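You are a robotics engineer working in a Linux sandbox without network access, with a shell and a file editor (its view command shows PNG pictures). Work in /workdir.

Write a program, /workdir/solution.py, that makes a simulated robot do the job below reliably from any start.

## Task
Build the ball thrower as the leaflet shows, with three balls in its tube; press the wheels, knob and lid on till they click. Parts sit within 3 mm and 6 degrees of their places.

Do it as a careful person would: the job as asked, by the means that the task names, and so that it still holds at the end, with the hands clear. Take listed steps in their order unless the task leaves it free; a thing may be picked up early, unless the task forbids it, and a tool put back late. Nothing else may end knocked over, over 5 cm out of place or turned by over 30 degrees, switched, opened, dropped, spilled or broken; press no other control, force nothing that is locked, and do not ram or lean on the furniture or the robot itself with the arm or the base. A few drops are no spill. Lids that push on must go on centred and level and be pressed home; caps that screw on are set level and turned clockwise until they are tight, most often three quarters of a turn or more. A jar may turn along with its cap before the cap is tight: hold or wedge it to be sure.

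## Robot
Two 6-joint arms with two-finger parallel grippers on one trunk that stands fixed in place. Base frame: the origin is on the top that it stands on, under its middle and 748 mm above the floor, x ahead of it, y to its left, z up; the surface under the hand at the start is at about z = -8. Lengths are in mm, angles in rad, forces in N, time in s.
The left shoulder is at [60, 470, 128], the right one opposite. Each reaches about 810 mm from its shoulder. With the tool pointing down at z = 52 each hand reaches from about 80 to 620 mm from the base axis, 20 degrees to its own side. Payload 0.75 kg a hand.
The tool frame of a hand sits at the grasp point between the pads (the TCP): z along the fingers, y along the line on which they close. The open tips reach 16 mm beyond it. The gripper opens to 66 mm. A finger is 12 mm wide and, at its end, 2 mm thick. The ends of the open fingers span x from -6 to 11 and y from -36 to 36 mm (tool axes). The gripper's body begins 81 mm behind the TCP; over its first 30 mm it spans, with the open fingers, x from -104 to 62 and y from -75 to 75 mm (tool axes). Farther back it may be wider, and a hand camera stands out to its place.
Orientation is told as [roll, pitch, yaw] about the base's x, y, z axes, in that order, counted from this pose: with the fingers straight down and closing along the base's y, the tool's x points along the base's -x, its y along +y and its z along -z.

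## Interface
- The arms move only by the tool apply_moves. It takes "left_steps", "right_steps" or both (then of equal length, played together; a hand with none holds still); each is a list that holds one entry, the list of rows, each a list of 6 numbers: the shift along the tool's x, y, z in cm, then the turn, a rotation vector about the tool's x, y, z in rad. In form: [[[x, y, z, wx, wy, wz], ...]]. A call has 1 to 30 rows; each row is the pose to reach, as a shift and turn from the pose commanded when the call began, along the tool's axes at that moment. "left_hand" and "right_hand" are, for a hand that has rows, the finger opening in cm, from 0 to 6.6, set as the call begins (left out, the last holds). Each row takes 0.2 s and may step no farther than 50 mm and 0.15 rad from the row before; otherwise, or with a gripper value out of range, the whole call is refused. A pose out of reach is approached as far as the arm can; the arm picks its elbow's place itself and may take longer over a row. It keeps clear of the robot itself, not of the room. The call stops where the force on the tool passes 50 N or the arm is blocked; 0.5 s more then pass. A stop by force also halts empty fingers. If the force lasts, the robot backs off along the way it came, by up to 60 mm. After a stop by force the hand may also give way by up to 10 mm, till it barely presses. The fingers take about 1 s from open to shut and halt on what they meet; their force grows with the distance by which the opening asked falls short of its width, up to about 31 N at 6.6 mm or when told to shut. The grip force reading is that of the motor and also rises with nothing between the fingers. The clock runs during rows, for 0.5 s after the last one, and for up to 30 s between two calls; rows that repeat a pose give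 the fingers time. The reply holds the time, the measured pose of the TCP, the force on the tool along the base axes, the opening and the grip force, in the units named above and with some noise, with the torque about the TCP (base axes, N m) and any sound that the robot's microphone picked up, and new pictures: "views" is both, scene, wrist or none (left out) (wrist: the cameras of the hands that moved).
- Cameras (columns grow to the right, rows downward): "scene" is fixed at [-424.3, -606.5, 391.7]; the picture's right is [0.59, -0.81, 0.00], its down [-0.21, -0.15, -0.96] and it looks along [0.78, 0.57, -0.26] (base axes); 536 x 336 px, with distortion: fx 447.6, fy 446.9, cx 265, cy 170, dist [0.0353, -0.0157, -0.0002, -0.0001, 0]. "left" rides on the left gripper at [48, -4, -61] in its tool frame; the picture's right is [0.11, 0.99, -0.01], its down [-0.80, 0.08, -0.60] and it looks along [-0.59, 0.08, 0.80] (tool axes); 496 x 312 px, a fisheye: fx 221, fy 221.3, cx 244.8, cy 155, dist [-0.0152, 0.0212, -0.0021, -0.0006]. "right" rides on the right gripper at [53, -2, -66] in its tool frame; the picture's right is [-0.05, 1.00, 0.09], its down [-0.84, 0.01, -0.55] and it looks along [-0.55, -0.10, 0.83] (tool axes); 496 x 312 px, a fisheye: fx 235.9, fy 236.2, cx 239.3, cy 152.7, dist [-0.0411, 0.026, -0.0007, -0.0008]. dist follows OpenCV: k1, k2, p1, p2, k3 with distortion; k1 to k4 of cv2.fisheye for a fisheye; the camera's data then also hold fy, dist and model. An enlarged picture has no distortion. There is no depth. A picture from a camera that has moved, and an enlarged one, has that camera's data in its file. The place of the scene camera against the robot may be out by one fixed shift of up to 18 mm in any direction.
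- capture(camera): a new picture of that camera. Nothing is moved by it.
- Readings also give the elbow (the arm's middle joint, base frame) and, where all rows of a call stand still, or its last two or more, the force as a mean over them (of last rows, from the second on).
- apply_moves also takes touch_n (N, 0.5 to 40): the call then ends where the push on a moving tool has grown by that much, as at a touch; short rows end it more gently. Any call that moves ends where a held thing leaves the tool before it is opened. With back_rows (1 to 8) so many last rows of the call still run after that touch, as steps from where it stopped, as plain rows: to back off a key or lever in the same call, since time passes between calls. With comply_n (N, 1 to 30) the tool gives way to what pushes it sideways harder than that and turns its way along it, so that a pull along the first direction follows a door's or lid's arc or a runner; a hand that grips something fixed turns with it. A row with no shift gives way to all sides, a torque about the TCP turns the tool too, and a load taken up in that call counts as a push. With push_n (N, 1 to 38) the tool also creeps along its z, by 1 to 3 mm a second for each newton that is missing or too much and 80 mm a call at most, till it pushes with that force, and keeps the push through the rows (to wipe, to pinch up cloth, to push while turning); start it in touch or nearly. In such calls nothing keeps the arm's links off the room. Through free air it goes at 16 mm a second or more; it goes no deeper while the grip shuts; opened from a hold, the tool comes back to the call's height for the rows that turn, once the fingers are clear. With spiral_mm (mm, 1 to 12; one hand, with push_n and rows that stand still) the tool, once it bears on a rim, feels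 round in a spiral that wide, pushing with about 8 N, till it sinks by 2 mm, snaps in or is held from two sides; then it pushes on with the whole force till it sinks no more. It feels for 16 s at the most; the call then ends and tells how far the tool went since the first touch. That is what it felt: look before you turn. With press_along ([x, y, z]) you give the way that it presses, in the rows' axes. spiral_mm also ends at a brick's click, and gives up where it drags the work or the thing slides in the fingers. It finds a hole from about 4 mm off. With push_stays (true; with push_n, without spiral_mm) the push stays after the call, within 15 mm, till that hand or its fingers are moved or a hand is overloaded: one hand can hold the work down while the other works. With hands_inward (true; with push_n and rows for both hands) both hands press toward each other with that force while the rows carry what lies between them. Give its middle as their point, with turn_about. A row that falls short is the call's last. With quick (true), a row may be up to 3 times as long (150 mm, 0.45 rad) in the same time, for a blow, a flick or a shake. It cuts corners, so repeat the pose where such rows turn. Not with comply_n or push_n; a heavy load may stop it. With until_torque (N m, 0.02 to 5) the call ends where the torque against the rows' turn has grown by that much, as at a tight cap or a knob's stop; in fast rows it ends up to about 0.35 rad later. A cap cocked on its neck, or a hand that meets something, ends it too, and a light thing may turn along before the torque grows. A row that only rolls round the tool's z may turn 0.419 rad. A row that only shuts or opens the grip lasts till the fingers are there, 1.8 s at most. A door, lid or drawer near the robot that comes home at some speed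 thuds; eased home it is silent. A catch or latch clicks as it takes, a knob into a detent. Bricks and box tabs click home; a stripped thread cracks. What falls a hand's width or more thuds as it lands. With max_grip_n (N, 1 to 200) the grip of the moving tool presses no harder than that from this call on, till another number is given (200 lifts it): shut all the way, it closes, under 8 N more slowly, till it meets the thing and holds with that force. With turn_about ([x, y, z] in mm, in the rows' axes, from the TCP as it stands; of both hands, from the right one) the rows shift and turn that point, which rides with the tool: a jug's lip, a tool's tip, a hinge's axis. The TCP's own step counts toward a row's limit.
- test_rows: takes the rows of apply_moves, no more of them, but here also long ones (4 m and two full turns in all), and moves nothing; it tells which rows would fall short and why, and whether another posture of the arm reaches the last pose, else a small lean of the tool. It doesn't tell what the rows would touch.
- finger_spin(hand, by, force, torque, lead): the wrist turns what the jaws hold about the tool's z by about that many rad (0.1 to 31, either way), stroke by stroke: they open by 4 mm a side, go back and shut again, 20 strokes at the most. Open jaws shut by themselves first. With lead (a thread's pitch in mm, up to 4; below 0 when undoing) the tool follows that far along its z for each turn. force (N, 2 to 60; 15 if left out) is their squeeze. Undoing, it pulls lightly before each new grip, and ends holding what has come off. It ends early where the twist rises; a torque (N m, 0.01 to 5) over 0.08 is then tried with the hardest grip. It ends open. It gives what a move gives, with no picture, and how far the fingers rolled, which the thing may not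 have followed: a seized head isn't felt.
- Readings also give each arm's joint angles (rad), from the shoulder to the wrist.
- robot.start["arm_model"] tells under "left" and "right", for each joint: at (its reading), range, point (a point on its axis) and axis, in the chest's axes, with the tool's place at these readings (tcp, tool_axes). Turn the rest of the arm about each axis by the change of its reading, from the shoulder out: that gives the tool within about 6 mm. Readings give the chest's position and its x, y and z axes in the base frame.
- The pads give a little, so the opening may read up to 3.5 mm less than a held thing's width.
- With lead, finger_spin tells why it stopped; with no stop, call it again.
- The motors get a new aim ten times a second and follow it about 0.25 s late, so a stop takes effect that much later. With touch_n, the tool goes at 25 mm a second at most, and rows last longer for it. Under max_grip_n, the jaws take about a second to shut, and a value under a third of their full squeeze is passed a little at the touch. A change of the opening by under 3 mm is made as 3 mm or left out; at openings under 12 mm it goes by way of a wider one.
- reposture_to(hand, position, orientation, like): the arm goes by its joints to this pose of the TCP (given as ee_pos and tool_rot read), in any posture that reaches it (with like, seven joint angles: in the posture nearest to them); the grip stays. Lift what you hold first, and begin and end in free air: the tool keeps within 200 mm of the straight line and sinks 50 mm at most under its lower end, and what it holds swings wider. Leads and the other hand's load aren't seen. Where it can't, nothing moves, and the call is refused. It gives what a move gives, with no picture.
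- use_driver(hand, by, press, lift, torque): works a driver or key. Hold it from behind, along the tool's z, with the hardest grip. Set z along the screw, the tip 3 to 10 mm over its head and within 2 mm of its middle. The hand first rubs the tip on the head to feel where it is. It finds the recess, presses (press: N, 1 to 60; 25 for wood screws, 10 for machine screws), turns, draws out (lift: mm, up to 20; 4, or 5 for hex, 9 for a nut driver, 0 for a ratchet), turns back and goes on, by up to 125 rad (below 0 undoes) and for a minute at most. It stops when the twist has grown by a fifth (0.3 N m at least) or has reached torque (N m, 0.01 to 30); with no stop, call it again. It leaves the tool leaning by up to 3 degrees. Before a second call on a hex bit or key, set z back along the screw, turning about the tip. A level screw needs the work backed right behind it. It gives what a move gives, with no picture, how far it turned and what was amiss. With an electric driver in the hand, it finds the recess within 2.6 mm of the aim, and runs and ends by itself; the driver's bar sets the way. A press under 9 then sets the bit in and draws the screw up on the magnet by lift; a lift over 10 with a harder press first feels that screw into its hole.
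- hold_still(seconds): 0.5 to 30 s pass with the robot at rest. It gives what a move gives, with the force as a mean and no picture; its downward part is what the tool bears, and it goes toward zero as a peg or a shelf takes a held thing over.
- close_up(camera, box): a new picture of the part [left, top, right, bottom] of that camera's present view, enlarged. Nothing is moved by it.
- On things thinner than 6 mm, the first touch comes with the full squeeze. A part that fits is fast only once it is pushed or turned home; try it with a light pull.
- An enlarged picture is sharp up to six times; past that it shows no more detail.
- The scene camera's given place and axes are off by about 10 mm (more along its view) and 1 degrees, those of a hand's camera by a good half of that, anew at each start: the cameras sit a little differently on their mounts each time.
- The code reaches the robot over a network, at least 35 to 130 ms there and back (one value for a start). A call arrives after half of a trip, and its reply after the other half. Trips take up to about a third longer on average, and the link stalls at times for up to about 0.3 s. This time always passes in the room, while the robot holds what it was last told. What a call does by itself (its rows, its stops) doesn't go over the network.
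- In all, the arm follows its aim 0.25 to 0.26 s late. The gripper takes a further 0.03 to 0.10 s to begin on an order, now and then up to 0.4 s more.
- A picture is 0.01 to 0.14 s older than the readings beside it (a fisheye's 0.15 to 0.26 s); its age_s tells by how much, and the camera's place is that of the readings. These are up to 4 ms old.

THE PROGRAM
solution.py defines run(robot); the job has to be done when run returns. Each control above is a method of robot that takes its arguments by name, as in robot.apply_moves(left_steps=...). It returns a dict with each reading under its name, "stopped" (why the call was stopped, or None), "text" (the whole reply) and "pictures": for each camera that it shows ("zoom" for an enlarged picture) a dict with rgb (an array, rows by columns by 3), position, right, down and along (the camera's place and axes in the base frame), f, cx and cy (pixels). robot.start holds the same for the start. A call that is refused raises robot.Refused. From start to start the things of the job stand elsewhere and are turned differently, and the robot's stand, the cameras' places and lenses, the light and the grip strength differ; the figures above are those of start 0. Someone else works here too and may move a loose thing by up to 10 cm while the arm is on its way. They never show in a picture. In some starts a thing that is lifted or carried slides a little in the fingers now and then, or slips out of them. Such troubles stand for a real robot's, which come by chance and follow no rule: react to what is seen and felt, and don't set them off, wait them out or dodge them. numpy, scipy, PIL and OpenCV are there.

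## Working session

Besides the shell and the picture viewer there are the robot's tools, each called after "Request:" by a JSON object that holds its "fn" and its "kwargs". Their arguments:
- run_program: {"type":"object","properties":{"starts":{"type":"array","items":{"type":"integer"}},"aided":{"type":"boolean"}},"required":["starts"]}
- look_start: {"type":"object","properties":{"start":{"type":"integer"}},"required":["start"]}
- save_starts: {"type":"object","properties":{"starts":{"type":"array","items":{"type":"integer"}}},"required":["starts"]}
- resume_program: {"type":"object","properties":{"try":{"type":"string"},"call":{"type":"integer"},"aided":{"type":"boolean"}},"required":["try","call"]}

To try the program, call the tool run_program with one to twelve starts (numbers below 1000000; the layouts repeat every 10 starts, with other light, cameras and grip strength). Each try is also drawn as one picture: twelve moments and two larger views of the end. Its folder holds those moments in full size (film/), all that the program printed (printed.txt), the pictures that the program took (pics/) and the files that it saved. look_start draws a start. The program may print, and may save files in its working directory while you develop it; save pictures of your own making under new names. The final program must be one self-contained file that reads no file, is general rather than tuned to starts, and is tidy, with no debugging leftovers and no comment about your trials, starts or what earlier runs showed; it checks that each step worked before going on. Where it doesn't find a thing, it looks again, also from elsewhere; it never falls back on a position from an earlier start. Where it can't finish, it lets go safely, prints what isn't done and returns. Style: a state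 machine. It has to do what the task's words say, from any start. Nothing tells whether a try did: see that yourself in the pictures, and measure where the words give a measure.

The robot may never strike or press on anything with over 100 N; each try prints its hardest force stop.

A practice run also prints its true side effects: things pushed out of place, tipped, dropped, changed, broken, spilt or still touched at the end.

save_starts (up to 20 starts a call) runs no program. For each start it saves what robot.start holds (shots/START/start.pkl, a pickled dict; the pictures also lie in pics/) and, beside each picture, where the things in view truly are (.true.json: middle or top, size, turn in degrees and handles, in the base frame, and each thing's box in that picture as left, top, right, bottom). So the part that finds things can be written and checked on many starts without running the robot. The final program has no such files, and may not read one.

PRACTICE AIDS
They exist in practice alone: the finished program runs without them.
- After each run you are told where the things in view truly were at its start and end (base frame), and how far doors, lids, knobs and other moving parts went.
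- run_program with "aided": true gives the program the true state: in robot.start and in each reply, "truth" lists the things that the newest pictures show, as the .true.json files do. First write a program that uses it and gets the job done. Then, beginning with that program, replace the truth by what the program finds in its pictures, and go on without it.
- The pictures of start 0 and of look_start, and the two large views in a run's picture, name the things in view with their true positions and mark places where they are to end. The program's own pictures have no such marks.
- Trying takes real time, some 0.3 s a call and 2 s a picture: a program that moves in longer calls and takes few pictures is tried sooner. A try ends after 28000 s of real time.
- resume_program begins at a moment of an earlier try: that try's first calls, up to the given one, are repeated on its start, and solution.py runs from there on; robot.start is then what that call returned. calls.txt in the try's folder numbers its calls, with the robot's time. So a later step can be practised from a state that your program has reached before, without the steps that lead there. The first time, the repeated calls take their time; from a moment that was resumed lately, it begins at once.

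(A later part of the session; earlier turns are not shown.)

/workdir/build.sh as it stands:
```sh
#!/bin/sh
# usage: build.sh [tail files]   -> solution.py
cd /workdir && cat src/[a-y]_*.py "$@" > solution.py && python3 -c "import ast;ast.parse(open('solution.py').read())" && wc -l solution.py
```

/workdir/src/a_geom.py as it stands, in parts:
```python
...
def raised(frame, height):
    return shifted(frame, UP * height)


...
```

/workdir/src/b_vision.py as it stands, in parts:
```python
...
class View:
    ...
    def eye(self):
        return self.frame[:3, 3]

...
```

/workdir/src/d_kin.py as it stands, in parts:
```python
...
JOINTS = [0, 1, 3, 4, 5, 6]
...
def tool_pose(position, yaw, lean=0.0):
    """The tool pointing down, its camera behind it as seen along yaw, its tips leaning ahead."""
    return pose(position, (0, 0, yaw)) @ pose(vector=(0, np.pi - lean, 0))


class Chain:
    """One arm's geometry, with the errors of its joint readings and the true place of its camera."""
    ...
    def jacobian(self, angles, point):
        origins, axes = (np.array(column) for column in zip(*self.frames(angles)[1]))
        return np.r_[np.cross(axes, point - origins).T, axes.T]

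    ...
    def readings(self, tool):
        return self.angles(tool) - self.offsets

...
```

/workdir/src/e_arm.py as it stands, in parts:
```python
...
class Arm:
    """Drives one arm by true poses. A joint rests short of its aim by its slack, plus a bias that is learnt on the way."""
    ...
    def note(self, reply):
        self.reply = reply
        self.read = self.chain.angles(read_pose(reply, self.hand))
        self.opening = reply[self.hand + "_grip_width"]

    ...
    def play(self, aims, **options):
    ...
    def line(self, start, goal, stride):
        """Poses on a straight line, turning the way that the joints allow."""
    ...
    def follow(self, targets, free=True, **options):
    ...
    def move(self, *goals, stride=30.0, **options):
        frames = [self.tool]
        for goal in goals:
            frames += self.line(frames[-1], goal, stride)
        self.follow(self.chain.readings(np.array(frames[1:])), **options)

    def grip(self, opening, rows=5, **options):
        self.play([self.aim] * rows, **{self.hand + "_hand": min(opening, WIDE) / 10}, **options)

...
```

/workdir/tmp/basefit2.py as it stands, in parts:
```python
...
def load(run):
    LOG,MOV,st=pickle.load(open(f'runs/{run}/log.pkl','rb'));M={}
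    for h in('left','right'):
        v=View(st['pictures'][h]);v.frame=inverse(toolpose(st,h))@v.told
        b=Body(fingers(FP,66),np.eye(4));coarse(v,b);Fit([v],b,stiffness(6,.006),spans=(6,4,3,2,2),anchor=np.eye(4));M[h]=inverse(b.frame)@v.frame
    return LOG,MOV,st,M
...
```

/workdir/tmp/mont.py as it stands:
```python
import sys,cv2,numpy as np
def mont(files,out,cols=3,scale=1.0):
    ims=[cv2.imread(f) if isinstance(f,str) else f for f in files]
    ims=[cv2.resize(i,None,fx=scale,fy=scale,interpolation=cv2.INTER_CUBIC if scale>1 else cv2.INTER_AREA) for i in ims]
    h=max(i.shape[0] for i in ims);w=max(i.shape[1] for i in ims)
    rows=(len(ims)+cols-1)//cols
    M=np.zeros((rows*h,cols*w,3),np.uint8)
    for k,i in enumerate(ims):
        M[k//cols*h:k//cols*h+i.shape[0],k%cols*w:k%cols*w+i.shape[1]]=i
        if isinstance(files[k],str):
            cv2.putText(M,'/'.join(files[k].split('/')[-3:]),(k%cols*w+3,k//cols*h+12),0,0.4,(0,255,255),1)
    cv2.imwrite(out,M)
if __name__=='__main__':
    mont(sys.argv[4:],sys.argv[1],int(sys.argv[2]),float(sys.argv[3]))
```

Request:
{"fn": "run_program", "kwargs": {"starts": [20,21,22,23,4,25,26,27,28,29,10,13], "aided": true}}

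```text
start 20: the program ran to its end; ended at 129 s after 76 calls; force stops 0; side effects: none; picture: runs/007_start20/film.png
truly, at the start (base frame, mm): thrower base middle [305.0, 43.0, 60.0], turned -91.0 degrees; white ball chute middle [82.0, 229.0, 13.0], turned -42.0 degrees; wheel motor middle [155.0, -180.0, 24.0], turned -113.0 degrees; wheel motor middle [172.0, -280.0, 24.0], turned -99.0 degrees; orange ramp middle [189.0, 434.0, 21.0], turned 17.0 degrees; red wheel guard middle [493.0, -216.0, 39.0], turned -19.0 degrees; battery pack middle [387.0, -252.0, 20.0], turned -168.0 degrees; clear feed tube middle [263.0, 400.0, 62.0], turned -96.0 degrees; yellow practice ball middle [414.0, 379.0, 22.0], turned 27.0 degrees; yellow practice ball middle [405.0, 338.0, 24.0], turned 119.0 degrees; yellow practice ball middle [382.0, 274.0, 24.0], turned -115.0 degrees; green throwing wheel middle [273.0, -229.0, 2.0], turned -109.0 degrees; green throwing wheel middle [392.0, -186.0, 2.0], turned -106.0 degrees; white speed knob middle [171.0, 237.0, 3.0], turned -53.0 degrees; blue tube lid middle [247.0, 286.0, 2.0], turned -75.0 degrees; leaflet middle [563.0, 123.0, 117.0], turned -96.0 degrees
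truly, at the end (base frame, mm): thrower base middle [305.0, 43.0, 60.0], turned -91.0 degrees; white ball chute middle [82.0, 229.0, 13.0], turned -42.0 degrees; wheel motor middle [155.0, -180.0, 24.0], turned -113.0 degrees; wheel motor middle [172.0, -280.0, 24.0], turned -99.0 degrees; orange ramp middle [189.0, 434.0, 21.0], turned 17.0 degrees; red wheel guard middle [493.0, -216.0, 39.0], turned -19.0 degrees; battery pack middle [387.0, -252.0, 20.0], turned -168.0 degrees; clear feed tube middle [263.0, 400.0, 62.0], turned -96.0 degrees; yellow practice ball middle [414.0, 379.0, 22.0], turned 27.0 degrees; yellow practice ball middle [405.0, 338.0, 24.0], turned 119.0 degrees; yellow practice ball middle [382.0, 274.0, 24.0], turned -115.0 degrees; green throwing wheel middle [273.0, -229.0, 2.0], turned -109.0 degrees; green throwing wheel middle [392.0, -186.0, 2.0], turned -106.0 degrees; white speed knob middle [171.0, 237.0, 3.0], turned -53.0 degrees; blue tube lid middle [247.0, 286.0, 2.0], turned -75.0 degrees; ball holder middle [405.0, 338.0, -1.0], turned -110.0 degrees

start 21: the program ran to its end; ended at 124 s after 76 calls; force stops 0; side effects: none; picture: runs/007_start21/film.png
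truly, at the start (base frame, mm): thrower base middle [342.0, 44.0, 62.0], turned -88.0 degrees; white ball chute middle [174.0, 281.0, 16.0], turned -94.0 degrees; wheel motor middle [184.0, -56.0, 27.0], turned -82.0 degrees; wheel motor middle [199.0, -125.0, 27.0], turned -107.0 degrees; orange ramp middle [458.0, -252.0, 24.0], turned -96.0 degrees; red wheel guard middle [543.0, -209.0, 42.0], turned -2.0 degrees; battery pack middle [96.0, 317.0, 23.0], turned -64.0 degrees; clear feed tube middle [261.0, 419.0, 64.0], turned -107.0 degrees; yellow practice ball middle [386.0, 379.0, 28.0], turned -98.0 degrees; yellow practice ball middle [376.0, 310.0, 28.0], turned -101.0 degrees; yellow practice ball middle [367.0, 241.0, 28.0], turned 136.0 degrees; green throwing wheel middle [316.0, -179.0, 5.0], turned -124.0 degrees; green throwing wheel middle [390.0, -149.0, 5.0], turned -76.0 degrees; white speed knob middle [280.0, 263.0, 6.0], turned -99.0 degrees; blue tube lid middle [285.0, 329.0, 6.0], turned -93.0 degrees; ball holder middle [376.0, 310.0, 3.0], turned -98.0 degrees
truly, at the end (base frame, mm): thrower base middle [342.0, 44.0, 62.0], turned -88.0 degrees; white ball chute middle [174.0, 281.0, 16.0], turned -94.0 degrees; wheel motor middle [184.0, -56.0, 27.0], turned -82.0 degrees; wheel motor middle [199.0, -125.0, 27.0], turned -107.0 degrees; orange ramp middle [458.0, -252.0, 24.0], turned -96.0 degrees; red wheel guard middle [543.0, -209.0, 42.0], turned -2.0 degrees; battery pack middle [96.0, 317.0, 23.0], turned -64.0 degrees; clear feed tube middle [261.0, 419.0, 64.0], turned -107.0 degrees; yellow practice ball middle [386.0, 379.0, 28.0], turned -98.0 degrees; yellow practice ball middle [376.0, 310.0, 28.0], turned -101.0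 degrees; yellow practice ball middle [367.0, 241.0, 28.0], turned 136.0 degrees; green throwing wheel middle [316.0, -179.0, 5.0], turned -124.0 degrees; green throwing wheel middle [390.0, -149.0, 5.0], turned -76.0 degrees; white speed knob middle [280.0, 263.0, 6.0], turned -99.0 degrees; blue tube lid middle [285.0, 329.0, 6.0], turned -93.0 degrees; ball holder middle [376.0, 310.0, 3.0], turned -98.0 degrees

start 22: the program ran to its end; ended at 124 s after 76 calls; force stops 0; side effects: none; picture: runs/007_start22/film.png
truly, at the start (base frame, mm): thrower base middle [319.0, 36.0, 58.0], turned -95.0 degrees; white ball chute middle [118.0, 221.0, 16.0], turned -92.0 degrees; wheel motor middle [271.0, 410.0, 26.0], turned -74.0 degrees; wheel motor middle [194.0, -258.0, 26.0], turned -91.0 degrees; orange ramp middle [316.0, -275.0, 23.0], turned -106.0 degrees; red wheel guard middle [427.0, -271.0, 39.0], turned 15.0 degrees; battery pack middle [192.0, -167.0, 22.0], turned -68.0 degrees; clear feed tube middle [357.0, 355.0, 59.0], turned -119.0 degrees; yellow practice ball middle [476.0, 339.0, 26.0], turned 75.0 degrees; yellow practice ball middle [465.0, 271.0, 26.0], turned -99.0 degrees; yellow practice ball middle [454.0, 204.0, 26.0], turned -149.0 degrees; green throwing wheel middle [260.0, -203.0, 6.0], turned -106.0 degrees; green throwing wheel middle [339.0, -218.0, 6.0], turned -106.0 degrees; white speed knob middle [252.0, 221.0, 7.0], turned -112.0 degrees; blue tube lid middle [314.0, 273.0, 6.0], turned -70.0 degrees; ball holder middle [465.0, 271.0, 4.0], turned -99.0 degrees
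truly, at the end (base frame, mm): thrower base middle [319.0, 36.0, 58.0], turned -95.0 degrees; white ball chute middle [118.0, 221.0, 16.0], turned -92.0 degrees; wheel motor middle [271.0, 410.0, 26.0], turned -74.0 degrees; wheel motor middle [194.0, -258.0, 26.0], turned -91.0 degrees; orange ramp middle [316.0, -275.0, 23.0], turned -106.0 degrees; red wheel guard middle [427.0, -271.0, 39.0], turned 15.0 degrees; battery pack middle [192.0, -167.0, 22.0], turned -68.0 degrees; clear feed tube middle [357.0, 355.0, 59.0], turned -119.0 degrees; yellow practice ball middle [476.0, 339.0, 26.0], turned 75.0 degrees; yellow practice ball middle [465.0, 271.0, 26.0], turned -99.0 degrees; yellow practice ball middle [454.0, 204.0, 26.0], turned -149.0 degrees; green throwing wheel middle [260.0, -203.0, 6.0], turned -106.0 degrees; green throwing wheel middle [339.0, -218.0, 6.0], turned -106.0 degrees; white speed knob middle [252.0, 221.0, 7.0], turned -112.0 degrees; blue tube lid middle [314.0, 273.0, 6.0], turned -70.0 degrees; ball holder middle [465.0, 271.0, 4.0], turned -99.0 degrees

start 23: the program ran to its end; ended at 125 s after 76 calls; force stops 0; side effects: none; picture: runs/007_start23/film.png
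truly, at the start (base frame, mm): thrower base middle [292.0, 4.0, 53.0], turned -108.0 degrees; white ball chute middle [88.0, 235.0, 13.0], turned -44.0 degrees; wheel motor middle [91.0, -49.0, 23.0], turned -69.0 degrees; wheel motor middle [111.0, -222.0, 23.0], turned -111.0 degrees; orange ramp middle [373.0, -265.0, 20.0], turned -76.0 degrees; red wheel guard middle [436.0, -295.0, 35.0], turned -2.0 degrees; battery pack middle [112.0, 345.0, 19.0], turned -118.0 degrees; clear feed tube middle [200.0, 370.0, 55.0], turned -98.0 degrees; yellow practice ball middle [382.0, 368.0, 24.0], turned 24.0 degrees; yellow practice ball middle [363.0, 301.0, 24.0], turned 94.0 degrees; yellow practice ball middle [344.0, 234.0, 24.0], turned 176.0 degrees; green throwing wheel middle [205.0, -190.0, 3.0], turned -121.0 degrees; green throwing wheel middle [287.0, -228.0, 3.0], turned -139.0 degrees; white speed knob middle [211.0, 221.0, 4.0], turned -48.0 degrees; blue tube lid middle [244.0, 302.0, 3.0], turned -77.0 degrees; ball holder middle [363.0, 301.0, 2.0], turned -106.0 degrees
truly, at the end (base frame, mm): thrower base middle [292.0, 4.0, 53.0], turned -108.0 degrees; white ball chute middle [88.0, 235.0, 13.0], turned -44.0 degrees; wheel motor middle [91.0, -49.0, 23.0], turned -69.0 degrees; wheel motor middle [111.0, -222.0, 23.0], turned -111.0 degrees; orange ramp middle [373.0, -265.0, 20.0], turned -76.0 degrees; red wheel guard middle [436.0, -295.0, 35.0], turned -2.0 degrees; battery pack middle [112.0, 345.0, 19.0], turned -118.0 degrees; clear feed tube middle [200.0, 370.0, 55.0], turned -98.0 degrees; yellow practice ball middle [382.0, 368.0, 24.0], turned 24.0 degrees; yellow practice ball middle [363.0, 301.0, 24.0], turned 94.0 degrees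; yellow practice ball middle [344.0, 234.0, 24.0], turned 176.0 degrees; green throwing wheel middle [205.0, -190.0, 3.0], turned -121.0 degrees; green throwing wheel middle [287.0, -228.0, 3.0], turned -139.0 degrees; white speed knob middle [211.0, 221.0, 4.0], turned -48.0 degrees; blue tube lid middle [244.0, 302.0, 3.0], turned -77.0 degrees; ball holder middle [363.0, 301.0, 2.0], turned -106.0 degrees

start 4: the program ran to its end; ended at 123 s after 76 calls; force stops 0; side effects: none; picture: runs/007_start4/film.png
truly, at the start (base frame, mm): thrower base middle [374.0, 82.0, 57.0], turned -84.0 degrees; white ball chute middle [267.0, 309.0, 14.0], turned -99.0 degrees; wheel motor middle [165.0, -57.0, 24.0], turned -66.0 degrees; wheel motor middle [356.0, -214.0, 24.0], turned -66.0 degrees; orange ramp middle [162.0, 345.0, 21.0], turned -169.0 degrees; red wheel guard middle [485.0, -167.0, 38.0], turned 23.0 degrees; battery pack middle [433.0, -218.0, 20.0], turned -6.0 degrees; clear feed tube middle [255.0, 444.0, 59.0], turned -84.0 degrees; yellow practice ball middle [457.0, 481.0, 23.0], turned 22.0 degrees; yellow practice ball middle [440.0, 408.0, 23.0], turned 51.0 degrees; yellow practice ball middle [423.0, 335.0, 23.0], turned -69.0 degrees; green throwing wheel middle [295.0, -122.0, 3.0], turned -83.0 degrees; green throwing wheel middle [370.0, -120.0, 3.0], turned -83.0 degrees; white speed knob middle [343.0, 361.0, 4.0], turned -82.0 degrees; blue tube lid middle [357.0, 284.0, 3.0], turned -102.0 degrees; leaflet middle [635.0, 88.0, 118.0], turned -83.0 degrees
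truly, at the end (base frame, mm): thrower base middle [374.0, 82.0, 57.0], turned -84.0 degrees; white ball chute middle [267.0, 309.0, 14.0], turned -99.0 degrees; wheel motor middle [165.0, -57.0, 24.0], turned -66.0 degrees; wheel motor middle [356.0, -214.0, 24.0], turned -66.0 degrees; orange ramp middle [162.0, 345.0, 21.0], turned -169.0 degrees; red wheel guard middle [485.0, -167.0, 38.0], turned 23.0 degrees; battery pack middle [433.0, -218.0, 20.0], turned -6.0 degrees; clear feed tube middle [255.0, 444.0, 59.0], turned -84.0 degrees; yellow practice ball middle [457.0, 481.0, 23.0], turned 22.0 degrees; yellow practice ball middle [440.0, 408.0, 23.0], turned 51.0 degrees; yellow practice ball middle [423.0, 335.0, 23.0], turned -69.0 degrees; green throwing wheel middle [295.0, -122.0, 3.0], turned -83.0 degrees; green throwing wheel middle [370.0, -120.0, 3.0], turned -83.0 degrees; white speed knob middle [343.0, 361.0, 4.0], turned -82.0 degrees; blue tube lid middle [357.0, 284.0, 3.0], turned -102.0 degrees; ball holder middle [440.0, 408.0, 0.0], turned -103.0 degrees

start 25: the program ran to its end; ended at 126 s after 76 calls; force stops 0; side effects: none; picture: runs/007_start25/film.png
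truly, at the start (base frame, mm): thrower base middle [368.0, 1.0, 54.0], turned -91.0 degrees; white ball chute middle [100.0, 135.0, 14.0], turned -93.0 degrees; wheel motor middle [199.0, -110.0, 24.0], turned -79.0 degrees; wheel motor middle [129.0, -229.0, 24.0], turned -112.0 degrees; orange ramp middle [163.0, 358.0, 21.0], turned 165.0 degrees; red wheel guard middle [405.0, -261.0, 36.0], turned -13.0 degrees; battery pack middle [262.0, -256.0, 20.0], turned 8.0 degrees; clear feed tube middle [259.0, 337.0, 56.0], turned -113.0 degrees; yellow practice ball middle [488.0, 315.0, 23.0], turned -109.0 degrees; yellow practice ball middle [465.0, 247.0, 23.0], turned -109.0 degrees; yellow practice ball middle [442.0, 179.0, 23.0], turned -50.0 degrees; green throwing wheel middle [152.0, -177.0, 4.0], turned -74.0 degrees; green throwing wheel middle [326.0, -193.0, 4.0], turned -65.0 degrees; white speed knob middle [184.0, 129.0, 5.0], turned -68.0 degrees; blue tube lid middle [323.0, 317.0, 4.0], turned -131.0 degrees; ball holder middle [465.0, 247.0, 2.0], turned -109.0 degrees
truly, at the end (base frame, mm): thrower base middle [368.0, 1.0, 54.0], turned -91.0 degrees; white ball chute middle [100.0, 135.0, 14.0], turned -93.0 degrees; wheel motor middle [199.0, -110.0, 24.0], turned -79.0 degrees; wheel motor middle [129.0, -229.0, 24.0], turned -112.0 degrees; orange ramp middle [163.0, 358.0, 21.0], turned 165.0 degrees; red wheel guard middle [405.0, -261.0, 36.0], turned -13.0 degrees; battery pack middle [262.0, -256.0, 20.0], turned 8.0 degrees; clear feed tube middle [259.0, 337.0, 56.0], turned -113.0 degrees; yellow practice ball middle [488.0, 315.0, 23.0], turned -109.0 degrees; yellow practice ball middle [465.0, 247.0, 23.0], turned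 -109.0 degrees; yellow practice ball middle [442.0, 179.0, 23.0], turned -50.0 degrees; green throwing wheel middle [152.0, -177.0, 4.0], turned -74.0 degrees; green throwing wheel middle [326.0, -193.0, 4.0], turned -65.0 degrees; white speed knob middle [184.0, 129.0, 5.0], turned -68.0 degrees; blue tube lid middle [323.0, 317.0, 4.0], turned -131.0 degrees; ball holder middle [465.0, 247.0, 2.0], turned -109.0 degrees

start 26: the program ran to its end; ended at 125 s after 76 calls; force stops 0; side effects: none; picture: runs/007_start26/film.png
truly, at the start (base frame, mm): thrower base middle [259.0, 22.0, 58.0], turned -89.0 degrees; white ball chute middle [186.0, 290.0, 16.0], turned -85.0 degrees; wheel motor middle [199.0, -140.0, 27.0], turned -118.0 degrees; wheel motor middle [66.0, -117.0, 27.0], turned -143.0 degrees; orange ramp middle [355.0, -255.0, 24.0], turned -70.0 degrees; red wheel guard middle [493.0, -188.0, 39.0], turned -40.0 degrees; battery pack middle [228.0, 399.0, 23.0], turned -60.0 degrees; clear feed tube middle [291.0, 381.0, 60.0], turned -72.0 degrees; yellow practice ball middle [400.0, 407.0, 27.0], turned -98.0 degrees; yellow practice ball middle [389.0, 334.0, 27.0], turned 172.0 degrees; yellow practice ball middle [379.0, 261.0, 27.0], turned -65.0 degrees; green throwing wheel middle [270.0, -173.0, 6.0], turned -111.0 degrees; green throwing wheel middle [360.0, -190.0, 6.0], turned -107.0 degrees; white speed knob middle [286.0, 225.0, 7.0], turned -102.0 degrees; blue tube lid middle [264.0, 295.0, 7.0], turned -95.0 degrees; ball holder middle [389.0, 334.0, 4.0], turned -98.0 degrees
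truly, at the end (base frame, mm): thrower base middle [259.0, 22.0, 58.0], turned -89.0 degrees; white ball chute middle [186.0, 290.0, 16.0], turned -85.0 degrees; wheel motor middle [199.0, -140.0, 27.0], turned -118.0 degrees; wheel motor middle [66.0, -117.0, 27.0], turned -143.0 degrees; orange ramp middle [355.0, -255.0, 24.0], turned -70.0 degrees; red wheel guard middle [493.0, -188.0, 39.0], turned -40.0 degrees; battery pack middle [228.0, 399.0, 23.0], turned -60.0 degrees; clear feed tube middle [291.0, 381.0, 60.0], turned -72.0 degrees; yellow practice ball middle [400.0, 407.0, 27.0], turned -98.0 degrees; yellow practice ball middle [389.0, 334.0, 27.0], turned 172.0 degrees; yellow practice ball middle [379.0, 261.0, 27.0], turned -65.0 degrees; green throwing wheel middle [270.0, -173.0, 6.0], turned -111.0 degrees; green throwing wheel middle [360.0, -190.0, 6.0], turned -107.0 degrees; white speed knob middle [286.0, 225.0, 7.0], turned -102.0 degrees; blue tube lid middle [264.0, 295.0, 7.0], turned -95.0 degrees; ball holder middle [389.0, 334.0, 4.0], turned -98.0 degrees

start 27: the program ran to its end; ended at 126 s after 76 calls; force stops 0; side effects: none; picture: runs/007_start27/film.png
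truly, at the start (base frame, mm): thrower base middle [361.0, 104.0, 63.0], turned -90.0 degrees; white ball chute middle [213.0, 353.0, 19.0], turned -59.0 degrees; wheel motor middle [151.0, 49.0, 30.0], turned -107.0 degrees; wheel motor middle [313.0, -209.0, 30.0], turned -128.0 degrees; orange ramp middle [418.0, -176.0, 27.0], turned -64.0 degrees; red wheel guard middle [497.0, -137.0, 43.0], turned 11.0 degrees; battery pack middle [269.0, 500.0, 26.0], turned -126.0 degrees; clear feed tube middle [304.0, 423.0, 65.0], turned -106.0 degrees; yellow practice ball middle [397.0, 452.0, 29.0], turned -74.0 degrees; yellow practice ball middle [418.0, 382.0, 29.0], turned -101.0 degrees; yellow practice ball middle [438.0, 312.0, 29.0], turned -119.0 degrees; green throwing wheel middle [320.0, -120.0, 8.0], turned -80.0 degrees; green throwing wheel middle [394.0, -92.0, 8.0], turned -79.0 degrees; white speed knob middle [335.0, 281.0, 9.0], turned -79.0 degrees; blue tube lid middle [301.0, 338.0, 9.0], turned -80.0 degrees; ball holder middle [418.0, 382.0, 6.0], turned -74.0 degrees
truly, at the end (base frame, mm): thrower base middle [361.0, 104.0, 63.0], turned -90.0 degrees; white ball chute middle [213.0, 353.0, 19.0], turned -59.0 degrees; wheel motor middle [151.0, 49.0, 30.0], turned -107.0 degrees; wheel motor middle [313.0, -209.0, 30.0], turned -128.0 degrees; orange ramp middle [418.0, -176.0, 27.0], turned -64.0 degrees; red wheel guard middle [497.0, -137.0, 43.0], turned 11.0 degrees; battery pack middle [269.0, 500.0, 26.0], turned -126.0 degrees; clear feed tube middle [304.0, 423.0, 65.0], turned -106.0 degrees; yellow practice ball middle [397.0, 452.0, 29.0], turned -74.0 degrees; yellow practice ball middle [418.0, 382.0, 29.0], turned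 -101.0 degrees; yellow practice ball middle [438.0, 312.0, 29.0], turned -119.0 degrees; green throwing wheel middle [320.0, -120.0, 8.0], turned -80.0 degrees; green throwing wheel middle [394.0, -92.0, 8.0], turned -79.0 degrees; white speed knob middle [335.0, 281.0, 9.0], turned -79.0 degrees; blue tube lid middle [301.0, 338.0, 9.0], turned -80.0 degrees; ball holder middle [418.0, 382.0, 6.0], turned -74.0 degrees

start 28: the program ran to its end; ended at 129 s after 76 calls; force stops 0; side effects: none; picture: runs/007_start28/film.png
truly, at the start (base frame, mm): thrower base middle [270.0, 40.0, 61.0], turned -97.0 degrees; white ball chute middle [282.0, 327.0, 15.0], turned -86.0 degrees; wheel motor middle [163.0, -167.0, 26.0], turned -112.0 degrees; wheel motor middle [328.0, -238.0, 26.0], turned -120.0 degrees; orange ramp middle [202.0, -246.0, 23.0], turned 79.0 degrees; red wheel guard middle [444.0, -228.0, 40.0], turned 2.0 degrees; battery pack middle [146.0, 275.0, 22.0], turned -94.0 degrees; clear feed tube middle [378.0, 395.0, 63.0], turned -104.0 degrees; yellow practice ball middle [468.0, 332.0, 25.0], turned -120.0 degrees; yellow practice ball middle [463.0, 259.0, 25.0], turned -94.0 degrees; yellow practice ball middle [457.0, 186.0, 25.0], turned -94.0 degrees; green throwing wheel middle [249.0, -146.0, 5.0], turned -84.0 degrees; green throwing wheel middle [382.0, -176.0, 5.0], turned -91.0 degrees; white speed knob middle [368.0, 235.0, 6.0], turned -125.0 degrees; blue tube lid middle [354.0, 308.0, 5.0], turned -90.0 degrees; ball holder middle [463.0, 259.0, 1.0], turned -94.0 degrees
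truly, at the end (base frame, mm): thrower base middle [270.0, 40.0, 61.0], turned -97.0 degrees; white ball chute middle [282.0, 327.0, 15.0], turned -86.0 degrees; wheel motor middle [163.0, -167.0, 26.0], turned -112.0 degrees; wheel motor middle [328.0, -238.0, 26.0], turned -120.0 degrees; orange ramp middle [202.0, -246.0, 23.0], turned 79.0 degrees; red wheel guard middle [444.0, -228.0, 40.0], turned 2.0 degrees; battery pack middle [146.0, 275.0, 22.0], turned -94.0 degrees; clear feed tube middle [378.0, 395.0, 63.0], turned -104.0 degrees; yellow practice ball middle [468.0, 332.0, 25.0], turned -120.0 degrees; yellow practice ball middle [463.0, 259.0, 25.0], turned -94.0 degrees; yellow practice ball middle [457.0, 186.0, 25.0], turned -94.0 degrees; green throwing wheel middle [249.0, -146.0, 5.0], turned -84.0 degrees; green throwing wheel middle [382.0, -176.0, 5.0], turned -91.0 degrees; white speed knob middle [368.0, 235.0, 6.0], turned -125.0 degrees; blue tube lid middle [354.0, 308.0, 5.0], turned -90.0 degrees; ball holder middle [463.0, 259.0, 1.0], turned -94.0 degrees

start 29: the program ran to its end; ended at 127 s after 76 calls; force stops 0; side effects: none; picture: runs/007_start29/film.png
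truly, at the start (base frame, mm): thrower base middle [316.0, 47.0, 58.0], turned -98.0 degrees; white ball chute middle [177.0, 274.0, 15.0], turned -125.0 degrees; wheel motor middle [113.0, -68.0, 25.0], turned -98.0 degrees; wheel motor middle [99.0, -159.0, 25.0], turned -67.0 degrees; orange ramp middle [328.0, -200.0, 22.0], turned -58.0 degrees; red wheel guard middle [484.0, -119.0, 39.0], turned 10.0 degrees; battery pack middle [209.0, 417.0, 21.0], turned -87.0 degrees; clear feed tube middle [301.0, 422.0, 60.0], turned -111.0 degrees; yellow practice ball middle [422.0, 424.0, 26.0], turned -51.0 degrees; yellow practice ball middle [436.0, 357.0, 26.0], turned -78.0 degrees; yellow practice ball middle [450.0, 291.0, 26.0], turned 167.0 degrees; green throwing wheel middle [246.0, -129.0, 4.0], turned -77.0 degrees; green throwing wheel middle [378.0, -147.0, 4.0], turned -108.0 degrees; white speed knob middle [234.0, 253.0, 5.0], turned -104.0 degrees; blue tube lid middle [278.0, 350.0, 5.0], turned -67.0 degrees; ball holder middle [436.0, 357.0, 2.0], turned -78.0 degrees
truly, at the end (base frame, mm): thrower base middle [316.0, 47.0, 58.0], turned -98.0 degrees; white ball chute middle [177.0, 274.0, 15.0], turned -125.0 degrees; wheel motor middle [113.0, -68.0, 25.0], turned -98.0 degrees; wheel motor middle [99.0, -159.0, 25.0], turned -67.0 degrees; orange ramp middle [328.0, -200.0, 22.0], turned -58.0 degrees; red wheel guard middle [484.0, -119.0, 39.0], turned 10.0 degrees; battery pack middle [209.0, 417.0, 21.0], turned -87.0 degrees; clear feed tube middle [301.0, 422.0, 60.0], turned -111.0 degrees; yellow practice ball middle [422.0, 424.0, 26.0], turned -51.0 degrees; yellow practice ball middle [436.0, 357.0, 26.0], turned -78.0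 degrees; yellow practice ball middle [450.0, 291.0, 26.0], turned 167.0 degrees; green throwing wheel middle [246.0, -129.0, 4.0], turned -77.0 degrees; green throwing wheel middle [378.0, -147.0, 4.0], turned -108.0 degrees; white speed knob middle [234.0, 253.0, 5.0], turned -104.0 degrees; blue tube lid middle [278.0, 350.0, 5.0], turned -67.0 degrees; ball holder middle [436.0, 357.0, 2.0], turned -78.0 degrees

start 10: the program ran to its end; ended at 128 s after 76 calls; force stops 0; side effects: none; picture: runs/007_start10/film.png
truly, at the start (base frame, mm): thrower base middle [305.0, 43.0, 60.0], turned -91.0 degrees; white ball chute middle [82.0, 229.0, 13.0], turned -42.0 degrees; wheel motor middle [155.0, -180.0, 24.0], turned -113.0 degrees; wheel motor middle [172.0, -280.0, 24.0], turned -99.0 degrees; orange ramp middle [189.0, 434.0, 21.0], turned 17.0 degrees; red wheel guard middle [493.0, -216.0, 39.0], turned -19.0 degrees; battery pack middle [387.0, -252.0, 20.0], turned -168.0 degrees; clear feed tube middle [263.0, 400.0, 62.0], turned -96.0 degrees; yellow practice ball middle [414.0, 379.0, 22.0], turned 27.0 degrees; yellow practice ball middle [405.0, 338.0, 24.0], turned 119.0 degrees; yellow practice ball middle [382.0, 274.0, 24.0], turned -115.0 degrees; green throwing wheel middle [273.0, -229.0, 2.0], turned -109.0 degrees; green throwing wheel middle [392.0, -186.0, 2.0], turned -106.0 degrees; white speed knob middle [171.0, 237.0, 3.0], turned -53.0 degrees; blue tube lid middle [247.0, 286.0, 2.0], turned -75.0 degrees; leaflet middle [563.0, 123.0, 117.0], turned -96.0 degrees
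truly, at the end (base frame, mm): thrower base middle [305.0, 43.0, 60.0], turned -91.0 degrees; white ball chute middle [82.0, 229.0, 13.0], turned -42.0 degrees; wheel motor middle [155.0, -180.0, 24.0], turned -113.0 degrees; wheel motor middle [172.0, -280.0, 24.0], turned -99.0 degrees; orange ramp middle [189.0, 434.0, 21.0], turned 17.0 degrees; red wheel guard middle [493.0, -216.0, 39.0], turned -19.0 degrees; battery pack middle [387.0, -252.0, 20.0], turned -168.0 degrees; clear feed tube middle [263.0, 400.0, 62.0], turned -96.0 degrees; yellow practice ball middle [414.0, 379.0, 22.0], turned 27.0 degrees; yellow practice ball middle [405.0, 338.0, 24.0], turned 119.0 degrees; yellow practice ball middle [382.0, 274.0, 24.0], turned -115.0 degrees; green throwing wheel middle [273.0, -229.0, 2.0], turned -109.0 degrees; green throwing wheel middle [392.0, -186.0, 2.0], turned -106.0 degrees; white speed knob middle [171.0, 237.0, 3.0], turned -53.0 degrees; blue tube lid middle [247.0, 286.0, 2.0], turned -75.0 degrees; ball holder middle [405.0, 338.0, -1.0], turned -110.0 degrees

start 13: the program ran to its end; ended at 125 s after 76 calls; force stops 0; side effects: none; picture: runs/007_start13/film.png
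truly, at the start (base frame, mm): thrower base middle [292.0, 4.0, 53.0], turned -108.0 degrees; white ball chute middle [88.0, 235.0, 13.0], turned -44.0 degrees; wheel motor middle [91.0, -49.0, 23.0], turned -69.0 degrees; wheel motor middle [111.0, -222.0, 23.0], turned -111.0 degrees; orange ramp middle [373.0, -265.0, 20.0], turned -76.0 degrees; red wheel guard middle [436.0, -295.0, 35.0], turned -2.0 degrees; battery pack middle [112.0, 345.0, 19.0], turned -118.0 degrees; clear feed tube middle [200.0, 370.0, 55.0], turned -98.0 degrees; yellow practice ball middle [382.0, 368.0, 24.0], turned 24.0 degrees; yellow practice ball middle [363.0, 301.0, 24.0], turned 94.0 degrees; yellow practice ball middle [344.0, 234.0, 24.0], turned 176.0 degrees; green throwing wheel middle [205.0, -190.0, 3.0], turned -121.0 degrees; green throwing wheel middle [287.0, -228.0, 3.0], turned -139.0 degrees; white speed knob middle [211.0, 221.0, 4.0], turned -48.0 degrees; blue tube lid middle [244.0, 302.0, 3.0], turned -77.0 degrees; leaflet middle [535.0, 60.0, 118.0], turned -95.0 degrees
truly, at the end (base frame, mm): thrower base middle [292.0, 4.0, 53.0], turned -108.0 degrees; white ball chute middle [88.0, 235.0, 13.0], turned -44.0 degrees; wheel motor middle [91.0, -49.0, 23.0], turned -69.0 degrees; wheel motor middle [111.0, -222.0, 23.0], turned -111.0 degrees; orange ramp middle [373.0, -265.0, 20.0], turned -76.0 degrees; red wheel guard middle [436.0, -295.0, 35.0], turned -2.0 degrees; battery pack middle [112.0, 345.0, 19.0], turned -118.0 degrees; clear feed tube middle [200.0, 370.0, 55.0], turned -98.0 degrees; yellow practice ball middle [382.0, 368.0, 24.0], turned 24.0 degrees; yellow practice ball middle [363.0, 301.0, 24.0], turned 94.0 degrees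; yellow practice ball middle [344.0, 234.0, 24.0], turned 176.0 degrees; green throwing wheel middle [205.0, -190.0, 3.0], turned -121.0 degrees; green throwing wheel middle [287.0, -228.0, 3.0], turned -139.0 degrees; white speed knob middle [211.0, 221.0, 4.0], turned -48.0 degrees; blue tube lid middle [244.0, 302.0, 3.0], turned -77.0 degrees; ball holder middle [363.0, 301.0, 2.0], turned -106.0 degrees
```

```bash
cd /workdir
cat > tmp/settle.py <<'EOF'
from dev import *
E=[];J=[];Bi=[]
for f in sorted(glob.glob('runs/007_*/log.pkl')):
    S,M,st=pickle.load(open(f,'rb'))
    E.append(np.array([m[2] for m in M]).reshape(-1,7,6));J.append(np.array([m[3] for m in M]).reshape(-1,7,6));Bi.append(np.array([m[7] for m in M]).reshape(-1,7,6))
E=np.concatenate(E);J=np.concatenate(J)*1000;Bi=np.concatenate(Bi)*1000
print('rms xyz',np.sqrt((E[...,:3]**2).mean(0)));print('rms joints',np.sqrt((J**2).mean(0)));print('bias',Bi.mean((0,1)),Bi.mean(1).std(0),Bi.std(1).mean(0))
print(np.c_[J[0],Bi[0]].round(1));print(np.c_[J[10],Bi[10]].round(1))
EOF
python3 tmp/settle.py
```

```text
rms xyz [[1.89 1.8  2.13]
 [1.47 1.3  1.7 ]
 [1.31 1.36 0.99]
 [1.23 1.42 1.05]
 [1.27 1.34 1.31]
 [1.28 1.44 1.69]
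 [1.43 1.59 1.68]]
rms joints [[6.47 6.91 6.71 4.41 5.59 5.45]
 [4.47 3.57 4.45 3.28 4.22 4.17]
 [4.38 2.36 3.78 3.34 3.63 4.15]
 [4.76 1.91 3.78 2.64 3.36 5.16]
 [4.7  1.99 5.22 2.9  4.77 4.92]
 [4.34 2.38 6.32 2.84 5.79 4.24]
 [4.95 2.1  6.02 3.28 5.88 4.17]]
bias [  0.38 -14.82  -3.06   0.84   0.66   0.26] [1.18 4.39 4.28 2.79 3.08 1.77] [2.44 2.06 3.2  1.98 2.97 2.68]
[[ 13.4  -5.6  11.7  -8.5  -7.4   9.6   3.5 -12.1   0.6  -1.4  -3.7  -1.1]
 [ -5.1  -2.2  -8.3   2.8   7.7   2.4  -1.6 -14.4  -7.7   1.4   4.    1.3]
 [  3.9  -3.1   6.3  -1.4  -4.6  -0.7   2.3 -17.5  -1.4  -0.1  -0.5   0.7]
 [ -4.5   3.3  -2.3   3.6   2.4  -2.   -2.2 -14.1  -3.7   3.6   1.9  -1.4]
 [  3.1   2.    0.6  -2.1  -0.5   5.6   1.  -12.1  -3.1   1.5   1.4   4.2]
 [ -1.9   1.2  -5.4   0.    4.2  -1.4  -0.9 -10.9  -8.5   1.5   5.6   2.8]
 [  0.9   1.5   4.8   1.4  -4.9  -2.6  -0.   -9.4  -3.7   2.9   0.7   0.2]]
[[-12.6   9.  -17.2   1.9  10.3  -6.1   0.8  -8.   -7.    2.1  -2.8   6.3]
 [  7.7  -8.1  13.3  -2.4   3.7   4.3   8.5 -16.1   6.3  -0.3   0.9  10.6]
 [ -8.1  -0.9  -8.8   7.4  -1.   -4.8   0.4 -17.   -2.5   7.2  -0.1   5.7]
 [  4.   -0.1   0.5  -2.7  -6.5  -1.3   4.4 -17.1  -2.    4.4  -6.6   4.4]
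 [ -3.    0.1  -0.5  -0.2   4.4   3.6   1.4 -17.   -2.5   4.2  -2.2   8. ]
 [  3.6   0.8   5.9   2.   -6.6  -4.    5.  -16.2   3.4   6.2  -8.8   4. ]
 [ -5.8   0.3  -2.8  -3.1   4.3   0.9  -0.9 -15.9   0.6   3.1  -4.5   4.9]]
```

```bash
cd /workdir && cat > tmp/settle2.py <<'EOF'
from dev import *
import matplotlib
EOF
python3 tmp/settle2.py; cat > tmp/plot.py <<'EOF'
import numpy as np,cv2
COL=[(200,0,0),(0,150,0),(0,0,220),(0,150,200),(180,0,180),(150,150,0),(0,0,0),(120,120,120)]
def plot(series,title='',lines=False,size=(420,330),lim=None):
    W,H=size;im=np.full((H,W,3),255,np.uint8)
    X=np.concatenate([s[0] for s in series]);Y=np.concatenate([s[1] for s in series])
    x0,x1,y0,y1=lim or (X.min(),X.max(),Y.min(),Y.max());x1+=1e-9;y1+=1e-9
    P=lambda x,y:(int(35+(x-x0)/(x1-x0)*(W-45)),int(H-20-(y-y0)/(y1-y0)*(H-40)))
    def ticks(a,b):
        s=10**np.floor(np.log10((b-a)/4));s*=[k for k in(1,2,5,10) if (b-a)/(s*k)<9][0];return np.arange(np.ceil(a/s),np.floor(b/s)+1)*s
    for t in ticks(x0,x1): cv2.line(im,P(t,y0),P(t,y1),(220,)*3);cv2.putText(im,f'{t:g}',(P(t,y0)[0]-8,H-5),0,.35,(0,0,0))
    for t in ticks(y0,y1): cv2.line(im,P(x0,t),P(x1,t),(220,)*3);cv2.putText(im,f'{t:g}',(2,P(x0,t)[1]+4),0,.35,(0,0,0))
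    for i,(x,y) in enumerate(series):
        p=[P(a,b) for a,b in zip(x,y)]
        for q in p: cv2.circle(im,q,2,COL[i%8],-1)
        if lines and len(p): cv2.polylines(im,[np.array(p)],False,COL[i%8],1,cv2.LINE_AA)
    cv2.putText(im,title,(40,14),0,.5,(0,0,0));return im
EOF
cat > tmp/settle2.py <<'EOF'
from dev import *
from plot import plot
A=[];R=[]
for f in sorted(glob.glob('runs/007_*/log.pkl')):
    S,M,st=pickle.load(open(f,'rb'))
    A.append(np.array([m[4] for m in M]).reshape(-1,7,6)*1e3);R.append(np.array([m[5] for m in M]).reshape(-1,7,6)*1e3)
mont([plot([(np.diff(a[:,1:,j],axis=1).ravel(),np.diff(r[:,1:,j],axis=1).ravel()) for a,r in zip(A,R)],f'joint {j}: dread vs daim',size=(500,400)) for j in range(6)],'tmp/m.png',3)
EOF
python3 tmp/settle2.py
```

```text
Traceback (most recent call last):
  File "/workdir/tmp/settle2.py", line 2, in <module>
    import matplotlib
ModuleNotFoundError: No module named 'matplotlib'
```

View /workdir/tmp/m.png

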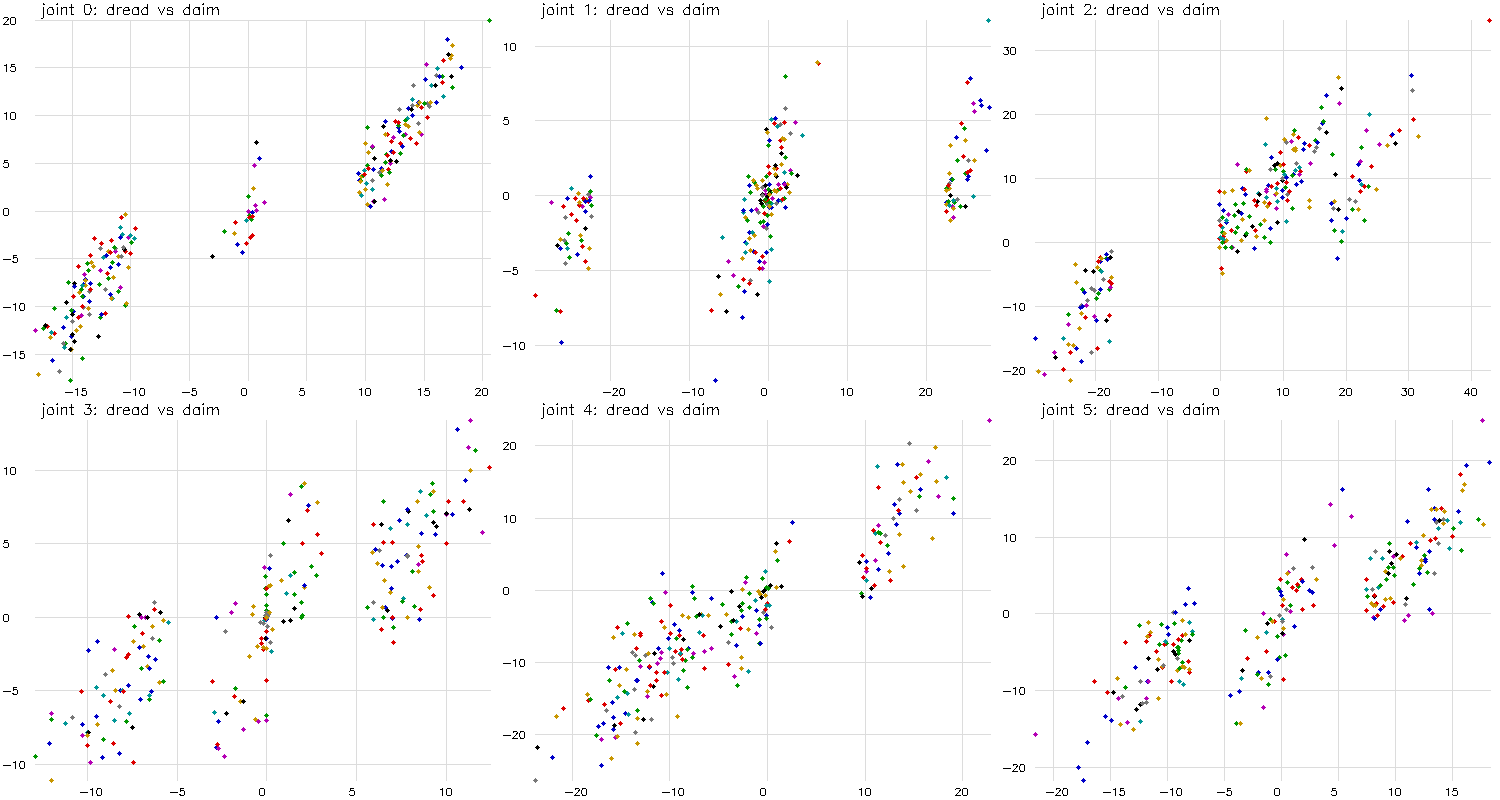

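```bash
cd /workdir && cat > tmp/tail_step.py <<'EOF'
import pickle
np.set_printoptions(precision=2,suppress=True,linewidth=200)
def run(robot):
    a,b=[Arm(robot,h) for h in('left','right')];M=[]
    def rec(n): M.append((n,a.aim.copy(),a.read.copy(),{k:v for k,v in a.reply.items() if k not in('pictures','truth')}))
    b.move(tool_pose((300,-470,250),1.57))
    a.move(tool_pose((330,180,220),-.8));rec('still')
    for i in range(8): a.note(robot.hold_still(seconds=.5));rec('still')
    for i in range(8): a.play([a.aim]);rec('still')
    for i in range(4):
        p=robot.capture(camera='left')['pictures']['left'];print(np.array(p['position']).tolist(),np.array(p['along']).round(5).tolist())
    for j in range(6):
        for s in [1]*10+[-1]*16+[1]*12:
            a.play([a.aim+np.eye(6)[j]*s*[1,2.5,2,1,1,1][j]/1000]);rec(f'j{j}')
    B=[t for t in robot.start['truth'] if 'base' in t['name']][0]
    a.grip(0)
    for xy in[(B['centre'][0]+65,B['centre'][1]+15),(130,70)]:
        T=tool_pose((*xy,200),np.pi/2 if xy[0]>200 else 0) if xy[0]<200 else tool_pose((*xy,200),-np.pi/2)
        a.move(T);z=B['foot_top_z'][0]+16+(30 if xy[0]>200 else 0)
        if xy[0]>200: continue
        a.move(raised(T,z+30-200))
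        for k in range(26):
            a.follow([a.chain.readings(raised(T,z+30-200-3*k))],free=False);rec('press')
            if a.reply['left_force'][2]>28: break
        for j in range(6):
            for s in(1,-1,-1,1):
                a.play([a.aim+np.eye(6)[j]*s*[30,15,15,50,15,20][j]/1000]*2);rec(f'c{j}')
        a.follow([a.chain.readings(raised(T,z-10-200)),a.chain.readings(raised(T,z+20-200))],free=False);a.move(T)
    pickle.dump((M,robot.start),open('log.pkl','wb'))
EOF
./build.sh tmp/tail_step.py
```

```text
749 solution.py
```

Request:
{"fn": "run_program", "kwargs": {"starts": [21], "aided": true}}

```text
start 21: the program ran to its end; ended at 252 s after 295 calls; force stops 0; side effects: none; picture: runs/008_start21/film.png
truly, at the start (base frame, mm): thrower base middle [342.0, 44.0, 62.0], turned -88.0 degrees; white ball chute middle [174.0, 281.0, 16.0], turned -94.0 degrees; wheel motor middle [184.0, -56.0, 27.0], turned -82.0 degrees; wheel motor middle [199.0, -125.0, 27.0], turned -107.0 degrees; orange ramp middle [458.0, -252.0, 24.0], turned -96.0 degrees; red wheel guard middle [543.0, -209.0, 42.0], turned -2.0 degrees; battery pack middle [96.0, 317.0, 23.0], turned -64.0 degrees; clear feed tube middle [261.0, 419.0, 64.0], turned -107.0 degrees; yellow practice ball middle [386.0, 379.0, 28.0], turned -98.0 degrees; yellow practice ball middle [376.0, 310.0, 28.0], turned -101.0 degrees; yellow practice ball middle [367.0, 241.0, 28.0], turned 136.0 degrees; green throwing wheel middle [316.0, -179.0, 5.0], turned -124.0 degrees; green throwing wheel middle [390.0, -149.0, 5.0], turned -76.0 degrees; white speed knob middle [280.0, 263.0, 6.0], turned -99.0 degrees; blue tube lid middle [285.0, 329.0, 6.0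], turned -93.0 degrees; ball holder middle [376.0, 310.0, 3.0], turned -98.0 degrees
truly, at the end (base frame, mm): thrower base middle [342.0, 44.0, 62.0], turned -88.0 degrees; white ball chute middle [174.0, 281.0, 16.0], turned -94.0 degrees; wheel motor middle [184.0, -56.0, 27.0], turned -82.0 degrees; wheel motor middle [199.0, -125.0, 27.0], turned -107.0 degrees; orange ramp middle [458.0, -252.0, 24.0], turned -96.0 degrees; red wheel guard middle [543.0, -209.0, 42.0], turned -2.0 degrees; battery pack middle [96.0, 317.0, 23.0], turned -64.0 degrees; clear feed tube middle [261.0, 419.0, 64.0], turned -107.0 degrees; yellow practice ball middle [386.0, 379.0, 28.0], turned -98.0 degrees; yellow practice ball middle [376.0, 310.0, 28.0], turned -101.0 degrees; yellow practice ball middle [367.0, 241.0, 28.0], turned 136.0 degrees; green throwing wheel middle [316.0, -179.0, 5.0], turned -124.0 degrees; green throwing wheel middle [390.0, -149.0, 5.0], turned -76.0 degrees; white speed knob middle [280.0, 263.0, 6.0], turned -99.0 degrees; blue tube lid middle [285.0, 329.0, 6.0], turned -93.0 degrees; ball holder middle [376.0, 310.0, 3.0], turned -98.0 degrees
[297.5, 212.6, 286.2] [0.4244, -0.4305, -0.7966]
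[297.5, 212.6, 286.2] [0.4244, -0.4305, -0.7966]
[297.5, 212.6, 286.2] [0.4244, -0.4305, -0.7966]
[297.5, 212.6, 286.2] [0.4244, -0.4305, -0.7966]
```

```bash
cd /workdir && cat > tmp/settle3.py <<'EOF'
from dev import *
from plot import plot
M,st=pickle.load(open('runs/008_start21/log.pkl','rb'))
for n,aim,read,r in M[:17:2]: print(r['t'],r['left_ee_pos'],r['left_tool_rot'],r['left_joint angles'],r['left_elbow'])
ims=[]
for j in range(6):
    m=[x for x in M if x[0]==f'j{j}'];a=np.array([x[1][j] for x in m]);r=np.array([x[2][j] for x in m]);q=np.array([x[3]['left_joint angles'][JOINTS[j]] for x in m])
    c=Chain(st,'left');J=c.jacobian(m[0][2],np.array(m[0][3]['left_ee_pos']))[:3,j];p=np.array([x[3]['left_ee_pos'] for x in m])@J/(J@J+1e-3)
    ims.append(plot([((a-a[0])*1e3,(r-a[0])*1e3),((a-a[0])*1e3,(q-q.mean()+r.mean()-a[0])*1e3),((a-a[0])*1e3,(p-p.mean()+r.mean()-a[0])*1e3)],f'j{j} blue ik, green joint, red pos',True,(500,400)))
mont(ims,'tmp/m.png',3)
EOF
python3 tmp/settle3.py
```

```text
6.9 [330.6, 177.6, 217.9] [0.0, 0.005, -0.802] [0.824, 0.134, 0.0, 1.435, 0.0, 1.578, 0.023] [128.0, 397.2, 416.9]
9.1 [330.6, 177.6, 217.9] [0.0, 0.005, -0.802] [0.824, 0.136, 0.0, 1.435, 0.0, 1.578, 0.023] [128.0, 397.2, 416.9]
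11.2 [330.6, 177.6, 217.9] [0.0, 0.005, -0.802] [0.824, 0.136, 0.0, 1.435, 0.0, 1.578, 0.023] [128.0, 397.2, 416.9]
13.3 [330.6, 177.6, 217.9] [0.0, 0.005, -0.802] [0.824, 0.136, 0.0, 1.435, 0.0, 1.578, 0.023] [128.0, 397.2, 416.9]
15.5 [330.6, 177.6, 217.9] [0.0, 0.005, -0.802] [0.824, 0.136, 0.0, 1.435, 0.0, 1.578, 0.023] [128.0, 397.2, 416.9]
17.0 [330.6, 177.6, 217.9] [0.0, 0.005, -0.802] [0.824, 0.136, 0.0, 1.435, 0.0, 1.578, 0.023] [128.0, 397.2, 416.9]
18.6 [330.6, 177.6, 217.9] [0.0, 0.005, -0.802] [0.824, 0.136, 0.0, 1.435, 0.0, 1.578, 0.023] [128.0, 397.2, 416.9]
20.1 [330.7, 177.6, 217.9] [0.0, 0.005, -0.802] [0.824, 0.136, 0.0, 1.435, 0.0, 1.578, 0.023] [128.0, 397.2, 416.9]
21.6 [330.7, 177.6, 217.9] [0.0, 0.005, -0.802] [0.824, 0.136, 0.0, 1.435, 0.0, 1.578, 0.023] [128.0, 397.2, 416.9]
```

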